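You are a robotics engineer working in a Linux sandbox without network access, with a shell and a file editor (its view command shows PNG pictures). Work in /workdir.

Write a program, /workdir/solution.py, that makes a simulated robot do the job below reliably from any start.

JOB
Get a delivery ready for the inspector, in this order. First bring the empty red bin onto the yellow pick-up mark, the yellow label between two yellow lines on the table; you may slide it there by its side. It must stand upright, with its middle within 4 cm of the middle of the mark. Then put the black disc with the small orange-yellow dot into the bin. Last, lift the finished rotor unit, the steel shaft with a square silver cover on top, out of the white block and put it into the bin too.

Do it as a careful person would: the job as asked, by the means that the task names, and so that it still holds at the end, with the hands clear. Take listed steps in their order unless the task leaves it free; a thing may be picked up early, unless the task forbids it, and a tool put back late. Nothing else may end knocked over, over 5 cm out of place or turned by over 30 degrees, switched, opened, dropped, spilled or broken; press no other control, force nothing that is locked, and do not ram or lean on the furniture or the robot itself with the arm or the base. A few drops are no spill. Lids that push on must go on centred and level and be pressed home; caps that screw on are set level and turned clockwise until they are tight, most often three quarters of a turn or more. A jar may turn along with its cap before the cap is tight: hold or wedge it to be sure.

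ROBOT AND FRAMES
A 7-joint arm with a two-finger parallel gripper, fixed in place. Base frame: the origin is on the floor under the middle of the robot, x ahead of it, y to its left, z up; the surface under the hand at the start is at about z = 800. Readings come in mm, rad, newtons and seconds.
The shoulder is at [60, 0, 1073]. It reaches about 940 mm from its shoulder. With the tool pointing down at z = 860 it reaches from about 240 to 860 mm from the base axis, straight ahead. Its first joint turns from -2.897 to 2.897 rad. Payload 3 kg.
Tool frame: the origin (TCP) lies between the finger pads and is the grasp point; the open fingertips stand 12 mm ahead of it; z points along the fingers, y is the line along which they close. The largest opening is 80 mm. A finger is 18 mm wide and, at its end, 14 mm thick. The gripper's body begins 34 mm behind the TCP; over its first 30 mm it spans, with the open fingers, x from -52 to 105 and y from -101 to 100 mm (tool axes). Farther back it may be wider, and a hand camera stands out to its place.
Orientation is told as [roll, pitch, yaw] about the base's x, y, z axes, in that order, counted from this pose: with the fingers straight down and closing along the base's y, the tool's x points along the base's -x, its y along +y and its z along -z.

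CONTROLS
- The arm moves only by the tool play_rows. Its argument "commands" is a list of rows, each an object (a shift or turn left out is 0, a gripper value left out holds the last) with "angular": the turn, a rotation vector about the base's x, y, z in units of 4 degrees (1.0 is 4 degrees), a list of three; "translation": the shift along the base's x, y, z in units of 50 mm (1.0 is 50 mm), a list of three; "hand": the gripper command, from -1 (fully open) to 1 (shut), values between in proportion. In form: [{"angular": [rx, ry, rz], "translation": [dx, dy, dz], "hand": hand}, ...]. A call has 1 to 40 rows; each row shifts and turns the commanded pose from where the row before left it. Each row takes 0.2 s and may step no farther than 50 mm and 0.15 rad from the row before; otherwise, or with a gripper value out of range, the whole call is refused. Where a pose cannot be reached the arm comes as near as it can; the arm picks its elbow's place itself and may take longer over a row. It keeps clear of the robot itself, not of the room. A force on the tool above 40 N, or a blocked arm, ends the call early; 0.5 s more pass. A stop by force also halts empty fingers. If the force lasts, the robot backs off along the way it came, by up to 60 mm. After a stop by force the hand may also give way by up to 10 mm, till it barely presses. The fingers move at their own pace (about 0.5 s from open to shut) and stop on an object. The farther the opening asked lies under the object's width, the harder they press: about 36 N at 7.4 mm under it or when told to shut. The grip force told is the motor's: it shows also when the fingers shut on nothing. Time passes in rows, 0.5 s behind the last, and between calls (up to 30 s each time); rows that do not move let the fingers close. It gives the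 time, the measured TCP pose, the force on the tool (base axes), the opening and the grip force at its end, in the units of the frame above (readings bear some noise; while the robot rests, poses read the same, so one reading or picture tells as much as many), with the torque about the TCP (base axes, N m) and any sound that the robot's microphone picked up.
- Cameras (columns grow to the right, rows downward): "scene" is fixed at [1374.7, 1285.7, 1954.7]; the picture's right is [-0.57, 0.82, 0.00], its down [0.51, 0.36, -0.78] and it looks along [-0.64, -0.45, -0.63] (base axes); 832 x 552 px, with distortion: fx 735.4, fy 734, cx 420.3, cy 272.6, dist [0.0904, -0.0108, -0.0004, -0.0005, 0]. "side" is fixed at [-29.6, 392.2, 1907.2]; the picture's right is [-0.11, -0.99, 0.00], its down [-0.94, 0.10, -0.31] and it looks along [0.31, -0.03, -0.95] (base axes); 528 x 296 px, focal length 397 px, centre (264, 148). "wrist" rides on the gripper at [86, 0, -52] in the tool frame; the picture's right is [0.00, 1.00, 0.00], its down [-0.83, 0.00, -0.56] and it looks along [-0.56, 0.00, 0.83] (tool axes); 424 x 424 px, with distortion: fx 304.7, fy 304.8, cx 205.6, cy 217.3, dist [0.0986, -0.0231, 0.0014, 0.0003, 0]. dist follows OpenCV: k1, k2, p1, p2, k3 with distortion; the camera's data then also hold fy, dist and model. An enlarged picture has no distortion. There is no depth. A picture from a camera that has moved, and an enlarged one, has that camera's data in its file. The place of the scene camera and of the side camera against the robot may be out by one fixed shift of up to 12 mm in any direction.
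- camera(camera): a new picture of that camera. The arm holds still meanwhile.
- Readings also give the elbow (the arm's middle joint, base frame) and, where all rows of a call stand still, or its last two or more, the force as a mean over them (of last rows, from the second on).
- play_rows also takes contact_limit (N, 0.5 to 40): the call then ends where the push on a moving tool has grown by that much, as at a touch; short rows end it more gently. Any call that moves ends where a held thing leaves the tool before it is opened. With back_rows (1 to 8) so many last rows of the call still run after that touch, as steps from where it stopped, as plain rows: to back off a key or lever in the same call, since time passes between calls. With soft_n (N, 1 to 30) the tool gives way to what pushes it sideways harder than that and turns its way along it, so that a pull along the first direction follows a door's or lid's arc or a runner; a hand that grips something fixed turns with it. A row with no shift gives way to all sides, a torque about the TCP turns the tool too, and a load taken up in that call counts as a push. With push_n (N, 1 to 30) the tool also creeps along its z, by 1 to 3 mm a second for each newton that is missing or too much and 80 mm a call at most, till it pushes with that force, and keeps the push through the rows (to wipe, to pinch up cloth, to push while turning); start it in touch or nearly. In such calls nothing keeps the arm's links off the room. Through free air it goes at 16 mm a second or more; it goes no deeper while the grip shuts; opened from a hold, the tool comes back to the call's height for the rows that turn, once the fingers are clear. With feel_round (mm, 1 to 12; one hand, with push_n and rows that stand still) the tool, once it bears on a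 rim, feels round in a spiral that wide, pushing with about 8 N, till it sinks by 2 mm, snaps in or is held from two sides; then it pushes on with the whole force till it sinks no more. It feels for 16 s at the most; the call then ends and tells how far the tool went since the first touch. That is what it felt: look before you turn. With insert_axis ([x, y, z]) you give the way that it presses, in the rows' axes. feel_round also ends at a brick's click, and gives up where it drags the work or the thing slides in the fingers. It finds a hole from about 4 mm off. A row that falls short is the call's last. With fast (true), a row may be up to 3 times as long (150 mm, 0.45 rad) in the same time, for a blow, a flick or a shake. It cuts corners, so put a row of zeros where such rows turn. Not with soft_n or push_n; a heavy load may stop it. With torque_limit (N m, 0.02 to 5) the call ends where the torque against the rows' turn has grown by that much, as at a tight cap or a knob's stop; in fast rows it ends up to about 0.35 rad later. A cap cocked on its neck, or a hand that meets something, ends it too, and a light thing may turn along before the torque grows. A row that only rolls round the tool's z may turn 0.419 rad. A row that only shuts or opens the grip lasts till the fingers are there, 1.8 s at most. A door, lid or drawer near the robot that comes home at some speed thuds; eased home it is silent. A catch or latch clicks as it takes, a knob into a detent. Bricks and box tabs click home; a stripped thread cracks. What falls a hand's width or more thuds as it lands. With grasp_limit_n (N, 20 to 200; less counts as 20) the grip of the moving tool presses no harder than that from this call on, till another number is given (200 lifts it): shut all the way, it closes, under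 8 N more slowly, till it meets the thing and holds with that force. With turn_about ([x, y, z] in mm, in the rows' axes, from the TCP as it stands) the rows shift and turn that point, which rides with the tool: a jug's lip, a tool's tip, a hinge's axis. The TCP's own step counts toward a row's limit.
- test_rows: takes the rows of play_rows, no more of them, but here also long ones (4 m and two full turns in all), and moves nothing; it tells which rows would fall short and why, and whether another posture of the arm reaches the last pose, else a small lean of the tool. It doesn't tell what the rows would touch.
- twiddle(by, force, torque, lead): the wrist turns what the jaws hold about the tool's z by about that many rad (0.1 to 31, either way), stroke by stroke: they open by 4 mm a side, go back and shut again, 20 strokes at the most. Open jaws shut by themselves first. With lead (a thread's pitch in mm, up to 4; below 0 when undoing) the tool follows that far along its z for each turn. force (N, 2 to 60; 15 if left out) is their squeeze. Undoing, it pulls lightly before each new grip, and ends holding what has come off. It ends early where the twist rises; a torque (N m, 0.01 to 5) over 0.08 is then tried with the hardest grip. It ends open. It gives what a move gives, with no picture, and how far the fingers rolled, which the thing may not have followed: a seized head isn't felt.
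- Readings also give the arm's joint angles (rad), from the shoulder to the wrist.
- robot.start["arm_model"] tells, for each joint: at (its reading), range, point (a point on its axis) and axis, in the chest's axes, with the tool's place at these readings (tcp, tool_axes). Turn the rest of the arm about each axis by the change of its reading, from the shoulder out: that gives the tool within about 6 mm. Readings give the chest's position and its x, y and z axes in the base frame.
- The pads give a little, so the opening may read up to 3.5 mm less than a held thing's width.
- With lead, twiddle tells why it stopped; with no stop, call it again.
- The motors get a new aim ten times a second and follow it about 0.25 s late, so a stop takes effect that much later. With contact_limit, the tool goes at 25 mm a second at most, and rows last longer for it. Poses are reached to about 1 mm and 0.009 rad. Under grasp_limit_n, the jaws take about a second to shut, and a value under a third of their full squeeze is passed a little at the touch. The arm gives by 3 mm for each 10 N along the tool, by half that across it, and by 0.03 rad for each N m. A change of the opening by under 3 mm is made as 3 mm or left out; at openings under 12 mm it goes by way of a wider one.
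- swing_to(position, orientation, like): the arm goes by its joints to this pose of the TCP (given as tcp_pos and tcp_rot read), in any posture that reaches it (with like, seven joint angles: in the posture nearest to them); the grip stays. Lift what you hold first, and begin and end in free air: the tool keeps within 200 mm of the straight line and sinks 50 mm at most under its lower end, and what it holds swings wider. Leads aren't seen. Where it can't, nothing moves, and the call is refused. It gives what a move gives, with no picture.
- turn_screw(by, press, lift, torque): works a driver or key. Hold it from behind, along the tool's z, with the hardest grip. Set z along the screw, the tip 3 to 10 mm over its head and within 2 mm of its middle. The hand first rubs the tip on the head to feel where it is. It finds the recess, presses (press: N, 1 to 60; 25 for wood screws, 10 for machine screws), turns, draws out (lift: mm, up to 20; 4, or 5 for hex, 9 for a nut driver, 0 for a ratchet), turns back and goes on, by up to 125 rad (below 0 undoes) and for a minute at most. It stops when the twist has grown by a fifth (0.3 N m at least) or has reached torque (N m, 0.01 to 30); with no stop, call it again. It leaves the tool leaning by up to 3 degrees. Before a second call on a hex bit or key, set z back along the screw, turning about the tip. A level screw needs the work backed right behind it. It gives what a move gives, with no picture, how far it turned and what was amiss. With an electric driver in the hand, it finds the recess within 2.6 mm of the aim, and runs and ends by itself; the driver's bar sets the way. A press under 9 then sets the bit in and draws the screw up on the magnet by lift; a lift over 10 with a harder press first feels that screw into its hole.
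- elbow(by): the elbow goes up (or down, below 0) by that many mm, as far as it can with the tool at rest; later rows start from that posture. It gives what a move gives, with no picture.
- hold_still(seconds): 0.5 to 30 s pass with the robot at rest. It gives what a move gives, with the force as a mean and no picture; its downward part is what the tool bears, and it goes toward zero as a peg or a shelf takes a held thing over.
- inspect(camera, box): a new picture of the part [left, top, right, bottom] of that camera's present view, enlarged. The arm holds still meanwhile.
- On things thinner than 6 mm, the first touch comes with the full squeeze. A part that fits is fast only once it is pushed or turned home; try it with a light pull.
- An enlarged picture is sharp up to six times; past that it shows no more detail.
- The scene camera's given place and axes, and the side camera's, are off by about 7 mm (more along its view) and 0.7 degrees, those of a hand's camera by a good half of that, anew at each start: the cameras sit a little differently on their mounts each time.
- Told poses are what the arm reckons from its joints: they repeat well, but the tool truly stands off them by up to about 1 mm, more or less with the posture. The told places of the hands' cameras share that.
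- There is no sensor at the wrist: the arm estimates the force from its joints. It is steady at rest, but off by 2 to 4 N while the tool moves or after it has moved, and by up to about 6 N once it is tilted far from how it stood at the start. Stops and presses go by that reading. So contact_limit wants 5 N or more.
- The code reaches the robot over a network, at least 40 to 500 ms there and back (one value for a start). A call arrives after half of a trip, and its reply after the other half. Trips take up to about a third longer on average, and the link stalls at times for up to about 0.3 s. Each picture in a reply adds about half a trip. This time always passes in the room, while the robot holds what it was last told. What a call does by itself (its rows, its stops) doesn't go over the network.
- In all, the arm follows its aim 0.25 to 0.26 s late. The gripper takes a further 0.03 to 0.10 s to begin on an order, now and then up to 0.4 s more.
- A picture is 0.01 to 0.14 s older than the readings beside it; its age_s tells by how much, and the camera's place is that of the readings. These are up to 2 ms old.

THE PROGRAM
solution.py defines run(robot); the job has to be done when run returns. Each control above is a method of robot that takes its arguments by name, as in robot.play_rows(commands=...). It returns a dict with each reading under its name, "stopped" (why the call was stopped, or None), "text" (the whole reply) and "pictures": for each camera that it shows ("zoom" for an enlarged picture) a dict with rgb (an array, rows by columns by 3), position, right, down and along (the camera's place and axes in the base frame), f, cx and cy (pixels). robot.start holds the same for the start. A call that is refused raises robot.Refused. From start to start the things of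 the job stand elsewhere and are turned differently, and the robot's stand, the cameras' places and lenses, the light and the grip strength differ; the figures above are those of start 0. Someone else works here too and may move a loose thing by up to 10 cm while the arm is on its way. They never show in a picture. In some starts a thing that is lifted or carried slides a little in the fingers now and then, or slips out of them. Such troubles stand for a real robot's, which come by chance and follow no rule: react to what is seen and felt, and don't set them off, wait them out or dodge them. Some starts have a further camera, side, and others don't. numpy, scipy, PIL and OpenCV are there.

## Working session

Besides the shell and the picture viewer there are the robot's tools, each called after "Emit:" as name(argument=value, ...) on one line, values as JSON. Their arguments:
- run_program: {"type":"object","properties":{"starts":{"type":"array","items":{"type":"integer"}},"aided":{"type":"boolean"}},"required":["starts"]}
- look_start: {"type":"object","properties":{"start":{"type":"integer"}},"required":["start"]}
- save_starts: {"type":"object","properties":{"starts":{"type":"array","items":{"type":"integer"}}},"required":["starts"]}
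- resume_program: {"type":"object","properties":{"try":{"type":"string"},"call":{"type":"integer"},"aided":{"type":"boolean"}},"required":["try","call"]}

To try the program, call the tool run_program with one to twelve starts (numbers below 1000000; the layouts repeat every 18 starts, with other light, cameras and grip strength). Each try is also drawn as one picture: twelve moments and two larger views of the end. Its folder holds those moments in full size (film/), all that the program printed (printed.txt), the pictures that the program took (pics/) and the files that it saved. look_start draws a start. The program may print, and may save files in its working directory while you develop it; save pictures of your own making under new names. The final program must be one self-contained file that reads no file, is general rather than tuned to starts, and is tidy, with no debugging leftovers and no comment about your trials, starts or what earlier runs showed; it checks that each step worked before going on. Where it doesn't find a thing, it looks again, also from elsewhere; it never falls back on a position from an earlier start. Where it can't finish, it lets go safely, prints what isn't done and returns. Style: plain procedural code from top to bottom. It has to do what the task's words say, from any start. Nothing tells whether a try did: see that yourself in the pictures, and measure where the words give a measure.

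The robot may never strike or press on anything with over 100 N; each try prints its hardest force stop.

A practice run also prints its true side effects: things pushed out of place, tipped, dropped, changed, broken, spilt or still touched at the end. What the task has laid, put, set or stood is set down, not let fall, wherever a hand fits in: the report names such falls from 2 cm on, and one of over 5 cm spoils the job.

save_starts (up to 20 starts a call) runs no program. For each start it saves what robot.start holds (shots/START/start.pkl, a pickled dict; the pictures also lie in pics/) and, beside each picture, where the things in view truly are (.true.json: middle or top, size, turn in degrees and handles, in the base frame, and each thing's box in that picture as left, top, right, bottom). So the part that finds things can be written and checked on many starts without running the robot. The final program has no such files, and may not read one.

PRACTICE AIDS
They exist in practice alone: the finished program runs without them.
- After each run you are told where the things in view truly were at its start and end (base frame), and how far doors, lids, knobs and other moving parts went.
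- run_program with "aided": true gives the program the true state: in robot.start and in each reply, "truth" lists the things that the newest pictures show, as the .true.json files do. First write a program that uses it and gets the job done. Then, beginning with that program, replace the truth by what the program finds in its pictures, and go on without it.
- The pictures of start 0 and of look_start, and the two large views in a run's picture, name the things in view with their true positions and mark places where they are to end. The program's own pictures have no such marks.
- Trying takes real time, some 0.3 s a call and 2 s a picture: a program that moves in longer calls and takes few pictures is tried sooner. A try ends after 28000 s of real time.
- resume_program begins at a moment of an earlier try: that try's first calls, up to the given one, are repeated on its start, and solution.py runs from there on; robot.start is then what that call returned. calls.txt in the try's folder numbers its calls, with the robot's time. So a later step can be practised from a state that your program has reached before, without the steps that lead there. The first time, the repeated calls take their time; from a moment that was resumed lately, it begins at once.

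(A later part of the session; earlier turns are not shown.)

```bash
cd /workdir && cat src/g_steps.py src/h_job.py; cat build.sh
```

```text
# ---------------------------------------------------------------- the bin

def bin_goal(job):
    """The middle of the mark, or a little short of it where the hand could not reach the bin's floor there."""
    mark = job["mark"]
    place = to_base(mark, [0, -np.clip(radius(mark) - 795, 0, 26), 0])
    return np.array([place[0], place[1], mark[2] + QUARTER])


def outward(spot):
    """The same spot of the bin, with its x axis leading away from the robot."""
    return np.array([spot[0], spot[1], wrap(spot[2], bearing(spot) - QUARTER, np.pi)])


def bin_is_placed(job):
    """On the mark and, while something is still to go in, square enough for the hand to fit."""
    spot = outward(job["bin"])
    square = "unit" in job["done"] or abs(wrap(spot[2] - bin_goal(job)[2])) < 0.35
    return apart(spot, job["mark"]) < 33 and square and ("disc" in job["done"] or plan_disc_drop(job) is not None)


def route_spots(corners):
    """Spots of the bin, at most 20 mm and 0.1 rad apart, along straight legs."""
    legs = [np.linspace(a, b, 2 + int(max(apart(a, b) / 20, abs(a[2] - b[2]) / 0.1)))[1:]
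            for a, b in zip(corners, corners[1:]) if np.abs(a - b).max() > 1e-6]
    return np.concatenate([corners[:1]] + legs)


def pinch_pose(spot, pinch, lift):
    """The tool pose that holds the bin at spot by pinch, (x, y, yaw) in its axes; it leans out where it has to."""
    place = to_base(spot, [pinch[0], pinch[1], PINCH_HEIGHT + lift])
    return place, lean_out(place, aim(spot[2] + pinch[2]), 0.2)


def plan_bin_move(job, lift):
    """The pinch on a wall and the route to the mark that keep best clear of things and within the arm's range."""
    start, goal, mark = np.array(job["bin"]), bin_goal(job), job["mark"]
    a, b = BIN_HALF - BIN_WALL / 2
    pinches = [(x, 0, yaw) for x in (-a, a) for yaw in (-QUARTER, QUARTER)]
    pinches += [(x, y, yaw) for x in (-60, 60) for y in (-b, b) for yaw in (0, np.pi)]
    ring = [(x * BIN_HALF[0], y * BIN_HALF[1], lift) for x in np.linspace(-1, 1, 13) for y in np.linspace(-1, 1, 9)
            if max(abs(x), abs(y)) == 1]
    hand = hand_points(PINCH_OPENING)[::11]
    x, y, _ = to_spot(mark, at_height(start, 0))
    stops = [(start + goal) / 2, to_base(mark, [0, y, 0]), to_base(mark, [0.6 * x, y, 0]),
             to_base(mark, [x, y / 2, 0]), to_base(mark, [-25, -25, 0])]
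    best = np.inf, None, None, None
    for swing in wrap(goal[2] - start[2], 0, np.pi) - np.array([0, np.pi]):
        for stop in stops:
            for first, second in ((0, 1), (0, 0.3), (1, 1)):
                corners = np.array([start, [*stop[:2], start[2] + first * swing],
                                    [*goal[:2], start[2] + second * swing], [*goal[:2], start[2] + swing]])
                spots = route_spots(corners)
                room = clearance(job, np.array([to_base(spot, ring) for spot in spots]))
                cost = np.sum(np.maximum(35 - room, 0) ** 2) / 10 + len(spots) + 8 * first
                for pinch in pinches if cost < best[0] else ():
                    poses = [pinch_pose(spot, pinch, lift) for spot in spots[::-2][::-1]]
                    poses.insert(0, pinch_pose(start, pinch, 0))
                    wrist = wrist_yaw(start[2] + pinch[2], poses[0][0]) + np.array([0, swing])
                    wrist[1] -= bearing(poses[-1][0]) - bearing(poses[0][0])
                    extra = 60 * (pinch[1] != 0) + 3 * np.abs(wrist - 0.8).sum()
                    extra += 4000 * (wrist.min() < YAW_RANGE[0] + 0.15 or wrist.max() > YAW_RANGE[1] - 0.15)
                    extra += sum(200 * np.hypot(*axes[:2, 2]) + 5 * max(overreach(place, axes), 0) for place, axes in poses)
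                    if cost + extra < best[0]:
                        hand_room = clearance(job, np.array([place + hand @ axes.T for place, axes in poses]))
                        extra += np.sum(np.maximum(30 - hand_room, 0) ** 2) / 5
                        if cost + extra < best[0]:
                            best = cost + extra, pinch, spots, min(room.min(), hand_room.min())
    return best[1:]


def same_spot(a, b):
    return apart(a, b) < 10 and abs(wrap(a[2] - b[2], -QUARTER, np.pi)) < 0.08


def bring_bin(job):
    """Pinch a wall of the bin and take it to the mark: just clear of the table while empty, else sliding."""
    lift = 0 if job["done"] else 26
    pinch, spots, room = plan_bin_move(job, lift)
    place, axes = pinch_pose(spots[0], pinch, 0)
    travel(job, at_height(place, TRAVEL_HEIGHT), axes, opening=PINCH_OPENING)
    seen = find_bin(look(job), job["bin"])
    if seen is None or not same_spot(seen, job["bin"]):
        raise Trouble("the bin is no longer where it was")
    move(job, at_height(place, BIN_HEIGHT + 25), axes)
    if not feel_to(job, place, 25, 8, axes):
        raise Trouble("the fingers met something above the bin's wall")
    if not grasp(job, "bin", 1.5, 8):
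        release(job, PINCH_OPENING)
        raise Trouble("the fingers missed the bin's wall")
    move(job, *pinch_pose(spots[0], pinch, lift), speed=50)
    arrived = follow(job, [pinch_pose(spot, pinch, lift) for spot in spots[1:]], feel=15 if room < 15 and lift else None)
    feel_to(job, at_height(here(job)[0], PINCH_HEIGHT), 25, 8)
    release(job, PINCH_OPENING)
    job["bin"] = min(spots, key=lambda spot: apart(pinch_pose(spot, pinch, 0)[0], here(job)[0]))
    if not arrived:
        raise Trouble("the bin met something on its way")


# ---------------------------------------------------------------- the disc

def floor_pose(point, level, axes, opening):
    """The place of the TCP when the fingertips stand either side of point, just clear of a level."""
    lowest = (hand_points(opening) @ axes[2]).min()
    return at_height(point - 10 * axes[:, 2], level + 1.5 - lowest)


def plan_disc_grasp(job, level):
    """The pose at the disc that leaves the open hand and the wrist the most room; None if there is none."""
    disc, best = job["disc"], (-np.inf, None)
    for yaw in outward(job["bin"])[2] + np.arange(24) * np.pi / 12:
        wrist = wrist_yaw(yaw, disc)
        if not YAW_RANGE[0] + 0.2 < wrist < YAW_RANGE[1] - 0.2:
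            continue
        for lean, shift in product((0, -0.12, 0.12, -0.25, 0.25, -0.42, 0.42), (0, -6, 6)):
            merit = -22 * abs(lean) - abs(shift) / 2 - 1.5 * abs(wrist + 1.2)
            if merit + 16 > best[0]:
                axes = lean_out(disc + UP * 8, aim(yaw, yaw, lean), 0.05)
                place = floor_pose(disc + shift * axes[:, 1], level, axes, 80)
                room = clearance(job, arm_points(place, axes, 80), bin_walls(job["bin"]))
                merit += min(room, 16) - 100 * abs(axes[2, 1])
                if room > 1 and overreach(place, axes) < 3 and merit > best[0]:
                    best = merit, (place, axes)
    return best[1]


def plan_disc_drop(job, side=1):
    """The pose on the bin's floor: the gripper lengthwise in the bin, its camera outside the left or the right wall."""
    spot, best = outward(job["bin"]), (-np.inf, None)
    for lean, x in product(np.arange(7) * 0.035, range(-6, 22, 3)):
        axes = aim(spot[2] - side * QUARTER, spot[2], lean)
        place = floor_pose(to_base(spot, [x, side * 30, 0]), BIN_FLOOR, axes, DISC_OPENING)
        room = clearance(job, arm_points(place, axes, DISC_OPENING), bin_walls(spot))
        merit = -abs(x - 70 * lean) - 60 * lean - max(overreach(place, axes) + 4, 0)
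        if room > 1 and overreach(place, axes) < 2 and merit > best[0]:
            best = merit, (place, axes)
    return best[1]


def plan_low_route(job, start, end):
    """The poses from start toward end, round the block and just clear of the table, for as far as the hand has room."""
    x, y, height = to_spot(job["mark"], start[0])
    block_x, block_y, _ = to_spot(job["mark"], at_height(job["block"], 0))
    end, box, best = (at_height(end[0], height), end[1]), [(job["bin"], *BIN_HALF, BIN_HEIGHT)], (np.inf, None)
    for right, front, back_off, axes in product((130, 190, 250), (-40, 40, 110, 150), (False, True), (start[1], end[1])):
        aside = to_base(job["mark"], [x, min(y, block_y - front) if back_off else y, height]), start[1]
        corner = to_base(job["mark"], [block_x + right, block_y - front, height]), axes
        poses = [start] + line(start, aside, 100) + line(aside, corner, 150) + line(corner, end, 150)
        room = room_along(job, poses, box)
        poses = poses[:np.argmax(np.append(room < min(room[0] - 1, 20), True))]
        cost = 0.2 * len(poses) + len(way(poses[-1], end, 150)) + np.maximum(35 - room[1:len(poses)], 0).sum() / 60
        if cost < best[0]:
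            best = cost, poses
    return best[1]


def plan_disc_route(job, pose, drop):
    """The poses from the grasp to above the drop: never higher than need be, so that a slip does little harm."""
    beside = to_base(outward(job["bin"]), [-10, 150, 0])
    low = plan_low_route(job, (pose[0] + UP * LOW_LIFT, pose[1]), (beside, drop[1]))
    for height in (CROSSING_HEIGHT, 170, TRAVEL_HEIGHT):
        top, end = (at_height(low[-1][0], height), low[-1][1]), (at_height(beside, height), drop[1])
        high = line(low[-1], top, 150) + line(top, end, 190)
        if room_along(job, line(top, end, 100)).min() > 15:
            break
    over = at_height(drop[0], CROSSING_HEIGHT), drop[1]
    return low + [(within_reach(*pose), pose[1]) for pose in high] + line(end, over, 150)


def pick_disc(job, place, axes):
    """Down to the disc and grasp it; it may lie on something low."""
    travel(job, at_height(place, TRAVEL_HEIGHT), axes, opening=80)
    hemmed_in = clearance(job, arm_points(place, axes, 80), bin_walls(job["bin"])) < 15
    move(job, at_height(place, BIN_HEIGHT + 25 if hemmed_in else 70), axes)
    if not feel_to(job, place, 25, 7, axes) and here(job)[0][2] > place[2] + 24:
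        raise Trouble("the hand met something above the disc")
    if not grasp(job, "disc", 54, 63):
        release(job, 80)
        raise Trouble("the fingers missed the disc")
    job["rest"] = here(job)


def put_disc(job):
    """One try with the disc. It counts as done once it is seen in the bin, where the hand has set it."""
    locate_disc(job)
    inside = in_bin(job, job["disc"])
    pose = plan_disc_grasp(job, BIN_FLOOR if inside else 0)
    if inside and (job["fallen"] != "disc" or pose is None):
        job["done"].add("disc")
        if job["fallen"] == "disc":
            job["faults"].append("the disc fell into the bin and could not be set down by hand")
        return
    if pose is None:
        raise Trouble("there is no room for the hand at the disc")
    if inside:
        drop = plan_disc_drop(job, -np.sign(to_spot(outward(job["bin"]), job["disc"])[1])) or pose
        top, over = at_height(pose[0], CROSSING_HEIGHT), at_height(drop[0], CROSSING_HEIGHT)
        route = [pose] + line(pose, (top, pose[1]), 60) + line((top, pose[1]), (top, drop[1]), 190)
        route += line(route[-1], (over, drop[1]), 150)
    else:
        drop = plan_disc_drop(job)
        route = plan_disc_route(job, pose, drop)
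    pick_disc(job, *pose)
    job["fallen"] = "disc" if inside else None
    sink = [route[-1]] + line(route[-1], (at_height(drop[0], HARMLESS_HEIGHT - 1), drop[1]), 50)
    follow(job, line(here(job), route[0], 60) + route + sink)
    if not set_down(job, drop[0], 16):
        raise Trouble("the disc does not go into the bin")
    release(job, DISC_OPENING)
    job["disc"], job["fallen"] = here(job)[0], None


# ---------------------------------------------------------------- the rotor unit

def unit_axes(toward, tilt, side):
    """Tool axes for the unit held by its cover's edge, tilted toward a heading, the camera on its left or right."""
    return aim(toward - side * QUARTER, toward, QUARTER - tilt)


def pivot_pose(foot, toward, tilt, side):
    """The tool pose in which the held unit's tip rests on the point foot."""
    axes = unit_axes(toward, tilt, side)
    return foot + UP * TIP_RADIUS * np.sin(tilt) - axes @ [0, -side * UNIT_LENGTH, UNIT_GRIP], axes


def pivot(foot, toward, first, last, side):
    """The poses that tilt the unit about its tip, as far as the arm reaches."""
    tilts = np.linspace(first, last, 2 + int(abs(last - first) / 0.03))
    poses = [pivot_pose(foot, toward, tilt, side) for tilt in tilts]
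    return poses[:1] + [pose for pose in poses[1:] if overreach(*pose) < -2]


def pinch_cover(job, place, axes):
    """Slide the open fingers over the cover's edge and shut them."""
    feel_to(job, place, 25, 8, axes)
    if np.linalg.norm(here(job)[0] - place) > 9 or not grasp(job, "unit", 14, 32):
        release(job, UNIT_OPENING)
        move(job, here(job)[0] - 45 * axes[:, 2], axes, speed=50)
        raise Trouble("the fingers missed the unit's cover")


def lift_unit_from_block(job):
    """Pinch the cover's edge with a level hand, draw the unit up and tilt it until it hangs under the fingers."""
    toward = wrap(job["block"][2], job["mark"][2] + 1.5 * QUARTER, QUARTER)
    forward, level, before = heading(toward), unit_axes(toward, 0, 1), job["cover"]
    travel(job, at_height(before, 290) - 50 * forward, unit_axes(toward, QUARTER, 1), opening=UNIT_OPENING)
    locate_standing_unit(job, [look(job)], bearing(before))
    if apart(before, job["cover"]) > 25 or apart(here(job)[0], before) > 70:
        raise Trouble("the unit is no longer where it was")
    place = at_height(job["cover"], COVER_LOW + 8) - UNIT_GRIP * forward
    move(job, place - 70 * forward + UP * 120)
    move(job, place - 60 * forward + UP * 60, level)
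    move(job, place - 45 * forward, level, speed=120)
    pinch_cover(job, place, level)
    job["cover"], job["side"] = None, 1
    move(job, place + UP * 78, level, speed=50)
    move(job, at_height(place - 30 * forward, UNIT_TRAVEL_HEIGHT), unit_axes(toward, CARRY_TILT, 1), speed=100)


def plan_unit_grasp(job, foot, toward, tilt):
    """The side for the camera on which the hand has room at the lying unit; None if there is none."""
    best = 0, None
    for side in (1, -1):
        place, axes = pivot_pose(foot, toward, tilt, side)
        wrist = wrist_yaw(toward - side * QUARTER, place)
        room = min(clearance(job, arm_points(place, axes, PINCH_OPENING), bin_walls(job["bin"])), 15)
        if YAW_RANGE[0] + 0.1 < wrist < YAW_RANGE[1] - 0.1 and overreach(place, axes) < 5 and room + 3 > best[0]:
            best = room + 3, side
    return best[1] if tilt < 2.1 else None


def lift_lying_unit(job, foot, toward, tilt, side):
    """Pinch the cover's edge from above, raise it about the tip, and lift the unit clear."""
    place, axes = pivot_pose(foot, toward, tilt, side)
    near = place - 45 * axes[:, 2]
    travel(job, at_height(near, TRAVEL_HEIGHT + 20), axes, opening=PINCH_OPENING)
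    move(job, near, axes, speed=100)
    pinch_cover(job, place, axes)
    job["side"] = side
    follow(job, pivot(foot, toward, tilt, min(tilt, LANDING_TILT), side))
    place, axes = here(job)
    move(job, within_reach(at_height(place, UNIT_TRAVEL_HEIGHT + 20), axes), speed=80)


def lay_unit(job, foot, toward):
    """Land the tip, lower the cover about it, and let go."""
    place, axes = pivot_pose(foot, toward, LANDING_TILT, job["side"])
    move(job, within_reach(at_height(place, UNIT_TRAVEL_HEIGHT - 10), axes), axes, speed=120)
    if not set_down(job, place + UP * 2, 18):
        raise Trouble("the unit met something on its way down")
    foot = foot + UP * (here(job)[0][2] - place[2])
    follow(job, pivot(foot, toward, LANDING_TILT, LYING_TILT, job["side"]), feel=12)
    release(job, PINCH_OPENING)
    place, axes = here(job)
    job["unit"], job["fallen"] = foot + UNIT_CORE * heading(toward), None
    move(job, place - 45 * axes[:, 2], speed=50)


def put_unit(job):
    """One try with the unit. It counts as done once it is seen in the bin, where the hand has laid it."""
    lying = None if job["cover"] is not None else locate_loose_unit(job)
    if lying is None:
        lift_unit_from_block(job)
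    else:
        tip, toward, tilt = lying
        cover = tip + UNIT_LENGTH * unit_axis(toward, tilt)
        inside = in_bin(job, tip) and in_bin(job, cover) and max(tip[2], cover[2]) < TABLE + BIN_HEIGHT
        foot = tip - UP * TIP_RADIUS * np.sin(tilt)
        side = plan_unit_grasp(job, foot, toward, tilt)
        if inside and (job["fallen"] != "unit" or side is None):
            job["done"].add("unit")
            if job["fallen"] == "unit":
                job["faults"].append("the rotor unit fell into the bin and could not be laid down by hand")
            return
        if side is None:
            raise Trouble("there is no room for the hand at the unit")
        lift_lying_unit(job, foot, toward, tilt, side)
    spot = outward(job["bin"])
    lay_unit(job, to_base(spot, [-89, -18 * np.sign(to_spot(spot, job["disc"])[1]), BIN_FLOOR]), spot[2])


# ---------------------------------------------------------------- the job

def free_foot(job):
    """A point of the table before the bin from which the unit can lie outward, clear of everything."""
    box = [(job["bin"], *BIN_HALF, BIN_HEIGHT)]
    places = sorted(product(range(-400, -40, 30), range(-430, -300, 30)), reverse=True)
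    lines = to_base(job["mark"], [[(x, y + along, 0) for along in (0, 60, 120, 150)] for x, y in places])
    return lines[np.argmax(np.minimum(clearance(job, lines, box), 75)), 0]


def let_go(job):
    """Set what is held on the table and take the hand up."""
    if job["load"] == "bin":
        feel_to(job, at_height(here(job)[0], PINCH_HEIGHT), 25, 8)
        release(job, PINCH_OPENING)
    elif job["load"] == "disc":
        place, axes = job["rest"]
        travel(job, at_height(place, TRAVEL_HEIGHT), axes)
        move(job, at_height(place, BIN_HEIGHT + 25), axes)
        set_down(job, place, 12)
        release(job, 80)
    elif job["load"] == "unit":
        rise(job, UNIT_TRAVEL_HEIGHT)
        lay_unit(job, free_foot(job), job["mark"][2] + QUARTER)
    rise(job)


def next_step(job):
    """Look how things stand and take the first step that is still open; True if there is none."""
    let_go(job)
    if job["fixtures"] is None:
        survey(job)
    else:
        locate_bin(job)
    if not bin_is_placed(job):
        job["placed"] = False
        bring_bin(job)
        return False
    job["placed"] = True
    if "disc" not in job["done"]:
        put_disc(job)
    elif "unit" not in job["done"]:
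        put_unit(job)
    else:
        return True
    return False


def give_up(job):
    """Leave nothing in the hand: if it cannot be put where it came from, lower it where it is."""
    for _ in range(2):
        try:
            return let_go(job)
        except (Trouble, job["robot"].Refused):
            pass
    try:
        if job["load"]:
            feel_to(job, at_height(here(job)[0], 15), 25, 8)
            release(job, 80)
        rise(job)
    except (Trouble, job["robot"].Refused) as trouble:
        print(f"The hand could not be taken clear: {trouble}.")


def run(robot):
    job = {"robot": robot, "now": robot.start, "load": None, "fixtures": None, "disc": None, "unit": None,
           "fallen": None, "dotted": True, "placed": False, "done": set(), "faults": []}
    troubles = Counter()
    for _ in range(40):
        try:
            if next_step(job):
                break
        except (Trouble, robot.Refused) as trouble:
            print(f"Trouble: {trouble}.")
            troubles[str(trouble)] += 1
            if troubles[str(trouble)] >= (14 if isinstance(trouble, Slip) else 5):
                break
    give_up(job)
    steps = ((job["placed"], "the bin is not on the mark"), ("disc" in job["done"], "the disc is not in the bin"),
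             ("unit" in job["done"], "the rotor unit is not in the bin"))
    faults = [fault for done, fault in steps if not done] + job["faults"]
    print(f"Not done: {'; '.join(faults)}." if faults else "Done: the bin is on the mark, with the disc and the unit in it.")
#!/bin/sh
cd /workdir; cat src/*.py > sol.py
if [ "$1" = final ]; then cp sol.py solution.py; else cat sol.py dev.py > solution.py; fi
```

```bash
cd /workdir && ./build.sh && cat dev.py && cat rep.py && python -c "import sol" && ls runs | tail -8
```

```text
# ---- development wrapper
_run = run
DROPS = {}
def run(robot):
    import pickle, sys, traceback, time
    log = open('log.txt', 'w'); last = {}; shots = []; state = dict(robot.start)
    drops = list(DROPS.get(round(robot.start['tcp_pos'][0]), DROPS.get(0, []))); seen = [0]
    class W:
        Refused = robot.Refused; start = robot.start
        def __getattr__(s, name):
            def call(**kw):
                fn = '>'.join(f.name for f in traceback.extract_stack()[:-1]); job = _job()
                if name == 'play_rows' and job.get('load') and drops and job['load'] == drops[0][0] and drops[0][1] in fn:
                    seen[0] += 1
                    if seen[0] > drops[0][2]:
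                        k = int(len(kw['commands']) * drops[0][3]); seen[0] = 0; drops.pop(0)
                        if k: robot.play_rows(commands=kw['commands'][:k])
                        robot.play_rows(commands=[{'hand': 1 - min(80, state['finger_gap'] + 16) / 40}, {}, {}]); kw = dict(commands=[{'hand': 1}]); print('      DROP', file=log)
                r0 = getattr(robot, name)(**kw); state.update({'stopped': None, **r0}); r = dict(state)
                st = [f.name for f in traceback.extract_stack()[:-1]]; st = [n for n in st[st.index('run'):] if n not in ('run', 'follow', 'move', 'call')]
                print(f"{r['clock']:.1f} {'>'.join(st)} {name if name != 'play_rows' else len(kw['commands'])} p{[round(x) for x in r['tcp_pos']]} F{r['wrist_force']} g{r['finger_gap']}/{r['finger_force']:.0f} q{r['joint angles'][2]:.1f} {(r['stopped'] or '').replace('the force on the tool changed by as much as was asked','TOUCH').replace('stopped in ','')[:50]} {'REACH' if 'out of reach' in r['text'] else ''} {' '.join(l for l in r['text'].splitlines() if l.startswith('heard'))[:80]}", file=log)
                tr = r0.get('truth')
                for t in ((tr['things'] if isinstance(tr, dict) else tr) if tr else []):
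                    if t['name'] in ('red bin', 'test disc', 'pressed rotor unit', 'white unit stand'):
                        k = (t['centre'], t.get('yaw'), t.get('tilt'))
                        if last.get(t['name']) != k: print('      TRUE', t['name'], *k, file=log)
                        last[t['name']] = k
                if name == 'camera': shots.append({**{k: v for k, v in r.items() if k != 'text'}, 'stack': st, 'job': {k: (v.copy() if hasattr(v, 'copy') else v) for k, v in _job().items() if k not in ('robot', 'now', 'views', 'fixtures')}})
                log.flush(); return r0
            return call
    def _job():
        f = sys._getframe()
        while f and 'job' not in f.f_locals: f = f.f_back
        return f.f_locals['job'] if f else {}
    try: _run(W())
    except Exception: print(traceback.format_exc()[-900:])
    finally: pickle.dump(shots, open('shots.pkl', 'wb')); log.close()
import sys,glob,re
# events of a batch: rep.py 016
for f in sorted(glob.glob(f'runs/{sys.argv[1]}_*'),key=lambda f:int(f.split('start')[1])):
    L=open(f+'/log.txt').read().splitlines(); forces=[int(m.group(1)) for l in L for m in [re.search(r'grasp .*/(\d+)',l)] if m]
    print(f[5:],'grip',max(forces or [0]),'end',L and [l for l in L if l[0]!=' '][-1].split()[0],'|',open(f+'/printed.txt').read().strip().replace('\n','; ')[-400:])
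    for l in L:
        if 'left the tool' in l or 'passed its' in l or 'heard' in l or 'REACH' in l or 'blocked' in l: print('     ',re.sub(r'\.0\b','',l).replace(', ',',')[:170])
026_start13
027_start13
028_start18
028_start19
028_start20
028_start21
028_start22
028_start23
```

Emit:
run_program(starts=[25,26,28,32,35,38], aided=true)

```text
start 25: the program ran to its end; ended at 312 s after 134 calls; force stops 0; side effects: test disc was let fall 5 cm into its place; picture: runs/029_start25/film.png
truly, at the start (base frame, mm): red bin middle [281.0, 450.0, 850.0], turned -28.0 degrees; yellow pick-up mark top [581.0, 638.0, 800.0], turned -45.0 degrees; test disc middle [218.0, 633.0, 806.0], turned -7.0 degrees; pressed rotor unit middle [116.0, 699.0, 886.0], turned -45.0 degrees; back cover of the pressed unit middle [116.0, 699.0, 949.0], turned to 0.0 degrees (shut 0.0, open 360.0); white unit stand middle [116.0, 699.0, 834.0], turned -45.0 degrees
truly, at the end (base frame, mm): red bin middle [565.0, 619.0, 850.0], turned -45.0 degrees; yellow pick-up mark top [581.0, 638.0, 800.0], turned -45.0 degrees; test disc middle [366.0, 654.0, 806.0], turned -117.0 degrees; pressed rotor unit middle [116.0, 699.0, 886.0], turned -45.0 degrees; back cover of the pressed unit middle [116.0, 699.0, 949.0], turned to 0.0 degrees (shut 0.0, open 360.0); red emergency stop middle [191.0, 820.0, 858.0], slid to 0.0 (shut 0.0, open 8.0); white unit stand middle [116.0, 699.0, 834.0], turned -45.0 degrees; press power switch middle [124.0, 832.0, 844.0], turned to 90.0 degrees (shut 0.0, open 90.0); counter reset button middle [86.0, 864.0, 839.0], slid to -0.0 (shut 0.0, open 4.0); bench scale middle [433.0, 288.0, 809.0], turned -45.0 degrees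; arbor press ram middle [679.0, 396.0, 1123.0], slid to 0.0 (shut 0.0, open 39.0); press button middle [51.0, 899.0, 839.0], slid to -0.0 (shut 0.0, open 4.0)
truly, parts that move: back cover of the pressed unit turns from 0 (shut) to 360 (open) degrees: 0 at the start, 0 to 0 on the way, 0 at the end; arbor press ram slides from 0 (shut) to 39 (open) mm: 0 at the start, 0 to 0 on the way, 0 at the end; bench scale tare button slides from 0 (shut) to 2 (open) mm: -0 at the start, -0 to -0 on the way, -0 at the end; arbor press lever turns from 0 (shut) to 90 (open) degrees: -0 at the start, -0 to -0 on the way, -0 at the end; red emergency stop slides from 0 (shut) to 8 (open) mm: 0 at the start, 0 to 0 on the way, 0 at the end; press power switch turns from 0 (shut) to 90 (open) degrees: 90 at the start, 90 to 90 on the way, 90 at the end; counter reset button slides from 0 (shut) to 4 (open) mm: -0 at the start, -0 to -0 on the way, -0 at the end; press button slides from 0 (shut) to 4 (open) mm: -0 at the start, -0 to -0 on the way, -0 at the end
Trouble: the disc slipped out of the fingers.
Trouble: the arm fell short of its aim.
Trouble: the disc slipped out of the fingers.
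Trouble: the arm fell short of its aim.
Trouble: the disc slipped out of the fingers.
Trouble: the arm fell short of its aim.
Trouble: the fingers missed the disc.
Trouble: the arm fell short of its aim.
Trouble: the disc slipped out of the fingers.
Trouble: the arm fell short of its aim.
Not done: the disc is not in the bin; the rotor unit is not in the bin.

start 26: the program ran to its end; ended at 204 s after 91 calls; force stops 0; side effects: none; picture: runs/029_start26/film.png
truly, at the start (base frame, mm): red bin middle [295.0, 479.0, 850.0], turned 123.0 degrees; yellow pick-up mark top [510.0, 567.0, 800.0], turned -45.0 degrees; test disc middle [26.0, 494.0, 806.0], turned -125.0 degrees; pressed rotor unit middle [65.0, 610.0, 886.0], turned -45.0 degrees; arbor press ram middle [608.0, 326.0, 1123.0], slid to 0.0 (shut 0.0, open 39.0); arbor press lever middle [644.0, 298.0, 1228.0], turned to -0.0 degrees (shut 0.0, open 90.0); bench scale middle [382.0, 198.0, 809.0], turned -45.0 degrees; bench scale tare button middle [360.0, 98.0, 819.0], slid to -0.0 (shut 0.0, open 2.0); gauge probe middle [632.0, -66.0, 955.0], slid to -0.0 (shut 0.0, open 60.0)
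truly, at the end (base frame, mm): red bin middle [515.0, 568.0, 850.0], turned 134.0 degrees; yellow pick-up mark top [510.0, 567.0, 800.0], turned -45.0 degrees; test disc middle [497.0, 592.0, 810.0], turned 133.0 degrees; pressed rotor unit middle [523.0, 548.0, 831.0], turned -143.0 degrees; arbor press ram middle [608.0, 326.0, 1123.0], slid to 0.0 (shut 0.0, open 39.0); arbor press lever middle [644.0, 298.0, 1228.0], turned to -0.0 degrees (shut 0.0, open 90.0); back cover of the pressed unit middle [567.0, 590.0, 846.0], turned to 4.6 degrees (shut 0.0, open 360.0)
truly, parts that move: arbor press ram slides from 0 (shut) to 39 (open) mm: 0 at the start, 0 to 0 on the way, 0 at the end; arbor press lever turns from 0 (shut) to 90 (open) degrees: -0 at the start, -0 to -0 on the way, -0 at the end; bench scale tare button slides from 0 (shut) to 2 (open) mm: -0 at the start, -0 to -0 on the way, -0 at the end; gauge probe slides from 0 (shut) to 60 (open) mm: -0 at the start, -0 to -0 on the way, -0 at the end; back cover of the pressed unit turns from 0 (shut) to 360 (open) degrees: 0 at the start, 0 to 6.1 on the way, 4.6 at the end; red emergency stop slides from 0 (shut) to 8 (open) mm: 0 at the start, 0 to 0 on the way, 0 at the end; press power switch turns from 0 (shut) to 90 (open) degrees: 90 at the start, 90 to 90 on the way, 90 at the end; counter reset button slides from 0 (shut) to 4 (open) mm: -0 at the start, -0 to -0 on the way, -0 at the end
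Trouble: the fingers missed the bin's wall.
Trouble: the disc slipped out of the fingers.
Done: the bin is on the mark, with the disc and the unit in it.

start 28: the program ran to its end; ended at 190 s after 77 calls; force stops 0; side effects: none; picture: runs/029_start28/film.png
truly, at the start (base frame, mm): red bin middle [272.0, 471.0, 850.0], turned -28.0 degrees; yellow pick-up mark top [581.0, 638.0, 800.0], turned -45.0 degrees; test disc middle [205.0, 631.0, 806.0], turned -60.0 degrees; pressed rotor unit middle [117.0, 699.0, 886.0], turned -45.0 degrees; bench scale tare button middle [412.0, 188.0, 819.0], slid to -0.0 (shut 0.0, open 2.0); bench scale middle [433.0, 288.0, 809.0], turned -45.0 degrees; arbor press ram middle [679.0, 396.0, 1123.0], slid to 0.0 (shut 0.0, open 39.0)
truly, at the end (base frame, mm): red bin middle [566.0, 619.0, 850.0], turned -45.0 degrees; yellow pick-up mark top [581.0, 638.0, 800.0], turned -45.0 degrees; test disc middle [544.0, 638.0, 810.0], turned -143.0 degrees; pressed rotor unit middle [576.0, 596.0, 831.0], turned -136.0 degrees; arbor press ram middle [679.0, 396.0, 1123.0], slid to 0.0 (shut 0.0, open 39.0); back cover of the pressed unit middle [619.0, 640.0, 846.0], turned to 3.2 degrees (shut 0.0, open 360.0); bench scale middle [433.0, 288.0, 809.0], turned -45.0 degrees
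truly, parts that move: bench scale tare button slides from 0 (shut) to 2 (open) mm: -0 at the start, -0 to -0 on the way, -0 at the end; arbor press ram slides from 0 (shut) to 39 (open) mm: 0 at the start, 0 to 0 on the way, 0 at the end; back cover of the pressed unit turns from 0 (shut) to 360 (open) degrees: 0 at the start, 0 to 3.5 on the way, 3.2 at the end; red emergency stop slides from 0 (shut) to 8 (open) mm: 0 at the start, 0 to 0 on the way, 0 at the end; press power switch turns from 0 (shut) to 90 (open) degrees: 90 at the start, 90 to 90 on the way, 90 at the end; counter reset button slides from 0 (shut) to 4 (open) mm: -0 at the start, -0 to -0 on the way, -0 at the end; index button slides from 0 (shut) to 4 (open) mm: -0 at the start, -0 to -0 on the way, -0 at the end; press button slides from 0 (shut) to 4 (open) mm: -0 at the start, -0 to -0 on the way, -0 at the end
Trouble: the disc slipped out of the fingers.
Done: the bin is on the mark, with the disc and the unit in it.

start 32: the program ran to its end; ended at 194 s after 81 calls; force stops 0; side effects: none; picture: runs/029_start32/film.png
truly, at the start (base frame, mm): red bin middle [610.0, 87.0, 850.0], turned -30.0 degrees; yellow pick-up mark top [762.0, 90.0, 800.0], turned -90.0 degrees; test disc middle [339.0, 408.0, 806.0], turned -41.0 degrees; pressed rotor unit middle [477.0, 331.0, 886.0], turned -90.0 degrees; arbor press ram middle [660.0, -150.0, 1123.0], slid to 0.0 (shut 0.0, open 39.0); arbor press lever middle [666.0, -195.0, 1228.0], turned to -0.0 degrees (shut 0.0, open 90.0); gauge probe middle [400.0, -444.0, 955.0], slid to -0.0 (shut 0.0, open 60.0); bench scale middle [410.0, -184.0, 809.0], turned -90.0 degrees; bench scale tare button middle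 [324.0, -239.0, 819.0], slid to -0.0 (shut 0.0, open 2.0); balancer lid middle [707.0, -400.0, 939.0], turned to -0.0 degrees (shut 0.0, open 95.0); gauge measure button middle [345.0, -368.0, 842.0], slid to -0.0 (shut 0.0, open 4.0); balancer spindle middle [710.0, -400.0, 915.0], turned to 0.0 degrees (shut 0.0, open 360.0); balancer start button middle [605.0, -475.0, 897.0], slid to -0.0 (shut 0.0, open 4.0); balancer power switch middle [568.0, -480.0, 850.0], turned to 0.0 degrees (shut 0.0, open 90.0); gauge air valve middle [440.0, -515.0, 852.0], turned to 0.0 degrees (shut 0.0, open 90.0)
truly, at the end (base frame, mm): red bin middle [759.0, 94.0, 850.0], turned 91.0 degrees; yellow pick-up mark top [762.0, 90.0, 800.0], turned -90.0 degrees; test disc middle [761.0, 122.0, 810.0], turned -116.0 degrees; pressed rotor unit middle [748.0, 74.0, 831.0], turned -154.0 degrees; arbor press ram middle [660.0, -150.0, 1123.0], slid to 0.0 (shut 0.0, open 39.0); arbor press lever middle [666.0, -195.0, 1228.0], turned to -0.0 degrees (shut 0.0, open 90.0); back cover of the pressed unit middle [809.0, 74.0, 846.0], turned to -3.2 degrees (shut 0.0, open 360.0)
truly, parts that move: arbor press ram slides from 0 (shut) to 39 (open) mm: 0 at the start, 0 to 0 on the way, 0 at the end; arbor press lever turns from 0 (shut) to 90 (open) degrees: -0 at the start, -0 to -0 on the way, -0 at the end; gauge probe slides from 0 (shut) to 60 (open) mm: -0 at the start, -0 to -0 on the way, -0 at the end; bench scale tare button slides from 0 (shut) to 2 (open) mm: -0 at the start, -0 to -0 on the way, -0 at the end; balancer lid turns from 0 (shut) to 95 (open) degrees: -0 at the start, -0 to -0 on the way, -0 at the end; gauge measure button slides from 0 (shut) to 4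 (open) mm: -0 at the start, -0 to -0 on the way, -0 at the end; balancer spindle turns from 0 (shut) to 360 (open) degrees: 0 at the start, 0 to 0 on the way, 0 at the end; balancer start button slides from 0 (shut) to 4 (open) mm: -0 at the start, -0 to -0 on the way, -0 at the end
Trouble: the fingers met something above the bin's wall.
Done: the bin is on the mark, with the disc and the unit in it.

start 35: the program ran to its end; ended at 222 s after 92 calls; force stops 0; side effects: none; picture: runs/029_start35/film.png
truly, at the start (base frame, mm): red bin middle [465.0, 515.0, 850.0], turned 138.0 degrees; yellow pick-up mark top [511.0, 638.0, 800.0], turned -45.0 degrees; test disc middle [233.0, 585.0, 806.0], turned 26.0 degrees; pressed rotor unit middle [154.0, 670.0, 886.0], turned -45.0 degrees; arbor press lever middle [644.0, 368.0, 1228.0], turned to -0.0 degrees (shut 0.0, open 90.0); arbor press ram middle [608.0, 396.0, 1123.0], slid to 0.0 (shut 0.0, open 39.0); gauge probe middle [632.0, 4.0, 955.0], slid to -0.0 (shut 0.0, open 60.0); bench scale tare button middle [449.0, 159.0, 819.0], slid to -0.0 (shut 0.0, open 2.0); bench scale middle [471.0, 259.0, 809.0], turned -45.0 degrees; gauge measure button middle [540.0, 19.0, 842.0], slid to -0.0 (shut 0.0, open 4.0)
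truly, at the end (base frame, mm): red bin middle [510.0, 640.0, 850.0], turned 135.0 degrees; yellow pick-up mark top [511.0, 638.0, 800.0], turned -45.0 degrees; test disc middle [491.0, 662.0, 810.0], turned -58.0 degrees; pressed rotor unit middle [517.0, 616.0, 831.0], turned -131.0 degrees; arbor press ram middle [608.0, 396.0, 1123.0], slid to 0.0 (shut 0.0, open 39.0); arbor press lever middle [644.0, 368.0, 1228.0], turned to -0.0 degrees (shut 0.0, open 90.0); back cover of the pressed unit middle [561.0, 659.0, 846.0], turned to 2.1 degrees (shut 0.0, open 360.0)
truly, parts that move: arbor press lever turns from 0 (shut) to 90 (open) degrees: -0 at the start, -0 to -0 on the way, -0 at the end; arbor press ram slides from 0 (shut) to 39 (open) mm: 0 at the start, 0 to 0 on the way, 0 at the end; gauge probe slides from 0 (shut) to 60 (open) mm: -0 at the start, -0 to -0 on the way, -0 at the end; bench scale tare button slides from 0 (shut) to 2 (open) mm: -0 at the start, -0 to -0 on the way, -0 at the end; gauge measure button slides from 0 (shut) to 4 (open) mm: -0 at the start, -0 to -0 on the way, -0 at the end; back cover of the pressed unit turns from 0 (shut) to 360 (open) degrees: 0 at the start, 0 to 2.1 on the way, 2.1 at the end; red emergency stop slides from 0 (shut) to 8 (open) mm: 0 at the start, 0 to 0 on the way, 0 at the end; press power switch turns from 0 (shut) to 90 (open) degrees: 90 at the start, 90 to 90 on the way, 90 at the end
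Trouble: the disc slipped out of the fingers.
Trouble: the disc slipped out of the fingers.
Done: the bin is on the mark, with the disc and the unit in it.

start 38: the program ran to its end; ended at 219 s after 97 calls; force stops 0; side effects: none; picture: runs/029_start38/film.png
truly, at the start (base frame, mm): red bin middle [306.0, 552.0, 850.0], turned -120.0 degrees; yellow pick-up mark top [616.0, 603.0, 800.0], turned -45.0 degrees; test disc middle [25.0, 611.0, 806.0], turned 136.0 degrees; pressed rotor unit middle [143.0, 673.0, 886.0], turned -45.0 degrees; back cover of the pressed unit middle [143.0, 673.0, 949.0], turned to 0.0 degrees (shut 0.0, open 360.0); white unit stand middle [143.0, 673.0, 834.0], turned -45.0 degrees
truly, at the end (base frame, mm): red bin middle [601.0, 584.0, 850.0], turned 136.0 degrees; yellow pick-up mark top [616.0, 603.0, 800.0], turned -45.0 degrees; test disc middle [582.0, 604.0, 810.0], turned 46.0 degrees; pressed rotor unit middle [607.0, 559.0, 831.0], turned -123.0 degrees; arbor press ram middle [714.0, 361.0, 1123.0], slid to 0.0 (shut 0.0, open 39.0); arbor press lever middle [750.0, 333.0, 1228.0], turned to -0.0 degrees (shut 0.0, open 90.0); back cover of the pressed unit middle [650.0, 603.0, 846.0], turned to 0.4 degrees (shut 0.0, open 360.0); bench scale middle [460.0, 261.0, 809.0], turned -45.0 degrees
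truly, parts that move: back cover of the pressed unit turns from 0 (shut) to 360 (open) degrees: 0 at the start, -2.6 to 1.1 on the way, 0.4 at the end; arbor press ram slides from 0 (shut) to 39 (open) mm: 0 at the start, 0 to 0 on the way, 0 at the end; red emergency stop slides from 0 (shut) to 8 (open) mm: 0 at the start, 0 to 0 on the way, 0 at the end; bench scale tare button slides from 0 (shut) to 2 (open) mm: -0 at the start, -0 to -0 on the way, -0 at the end; press power switch turns from 0 (shut) to 90 (open) degrees: 90 at the start, 90 to 90 on the way, 90 at the end; arbor press lever turns from 0 (shut) to 90 (open) degrees: -0 at the start, -0 to -0 on the way, -0 at the end; counter reset button slides from 0 (shut) to 4 (open) mm: -0 at the start, -0 to -0 on the way, -0 at the end; press button slides from 0 (shut) to 4 (open) mm: -0 at the start, -0 to -0 on the way, -0 at the end
Trouble: the disc is nowhere to be seen.
Done: the bin is on the mark, with the disc and the unit in it.
```

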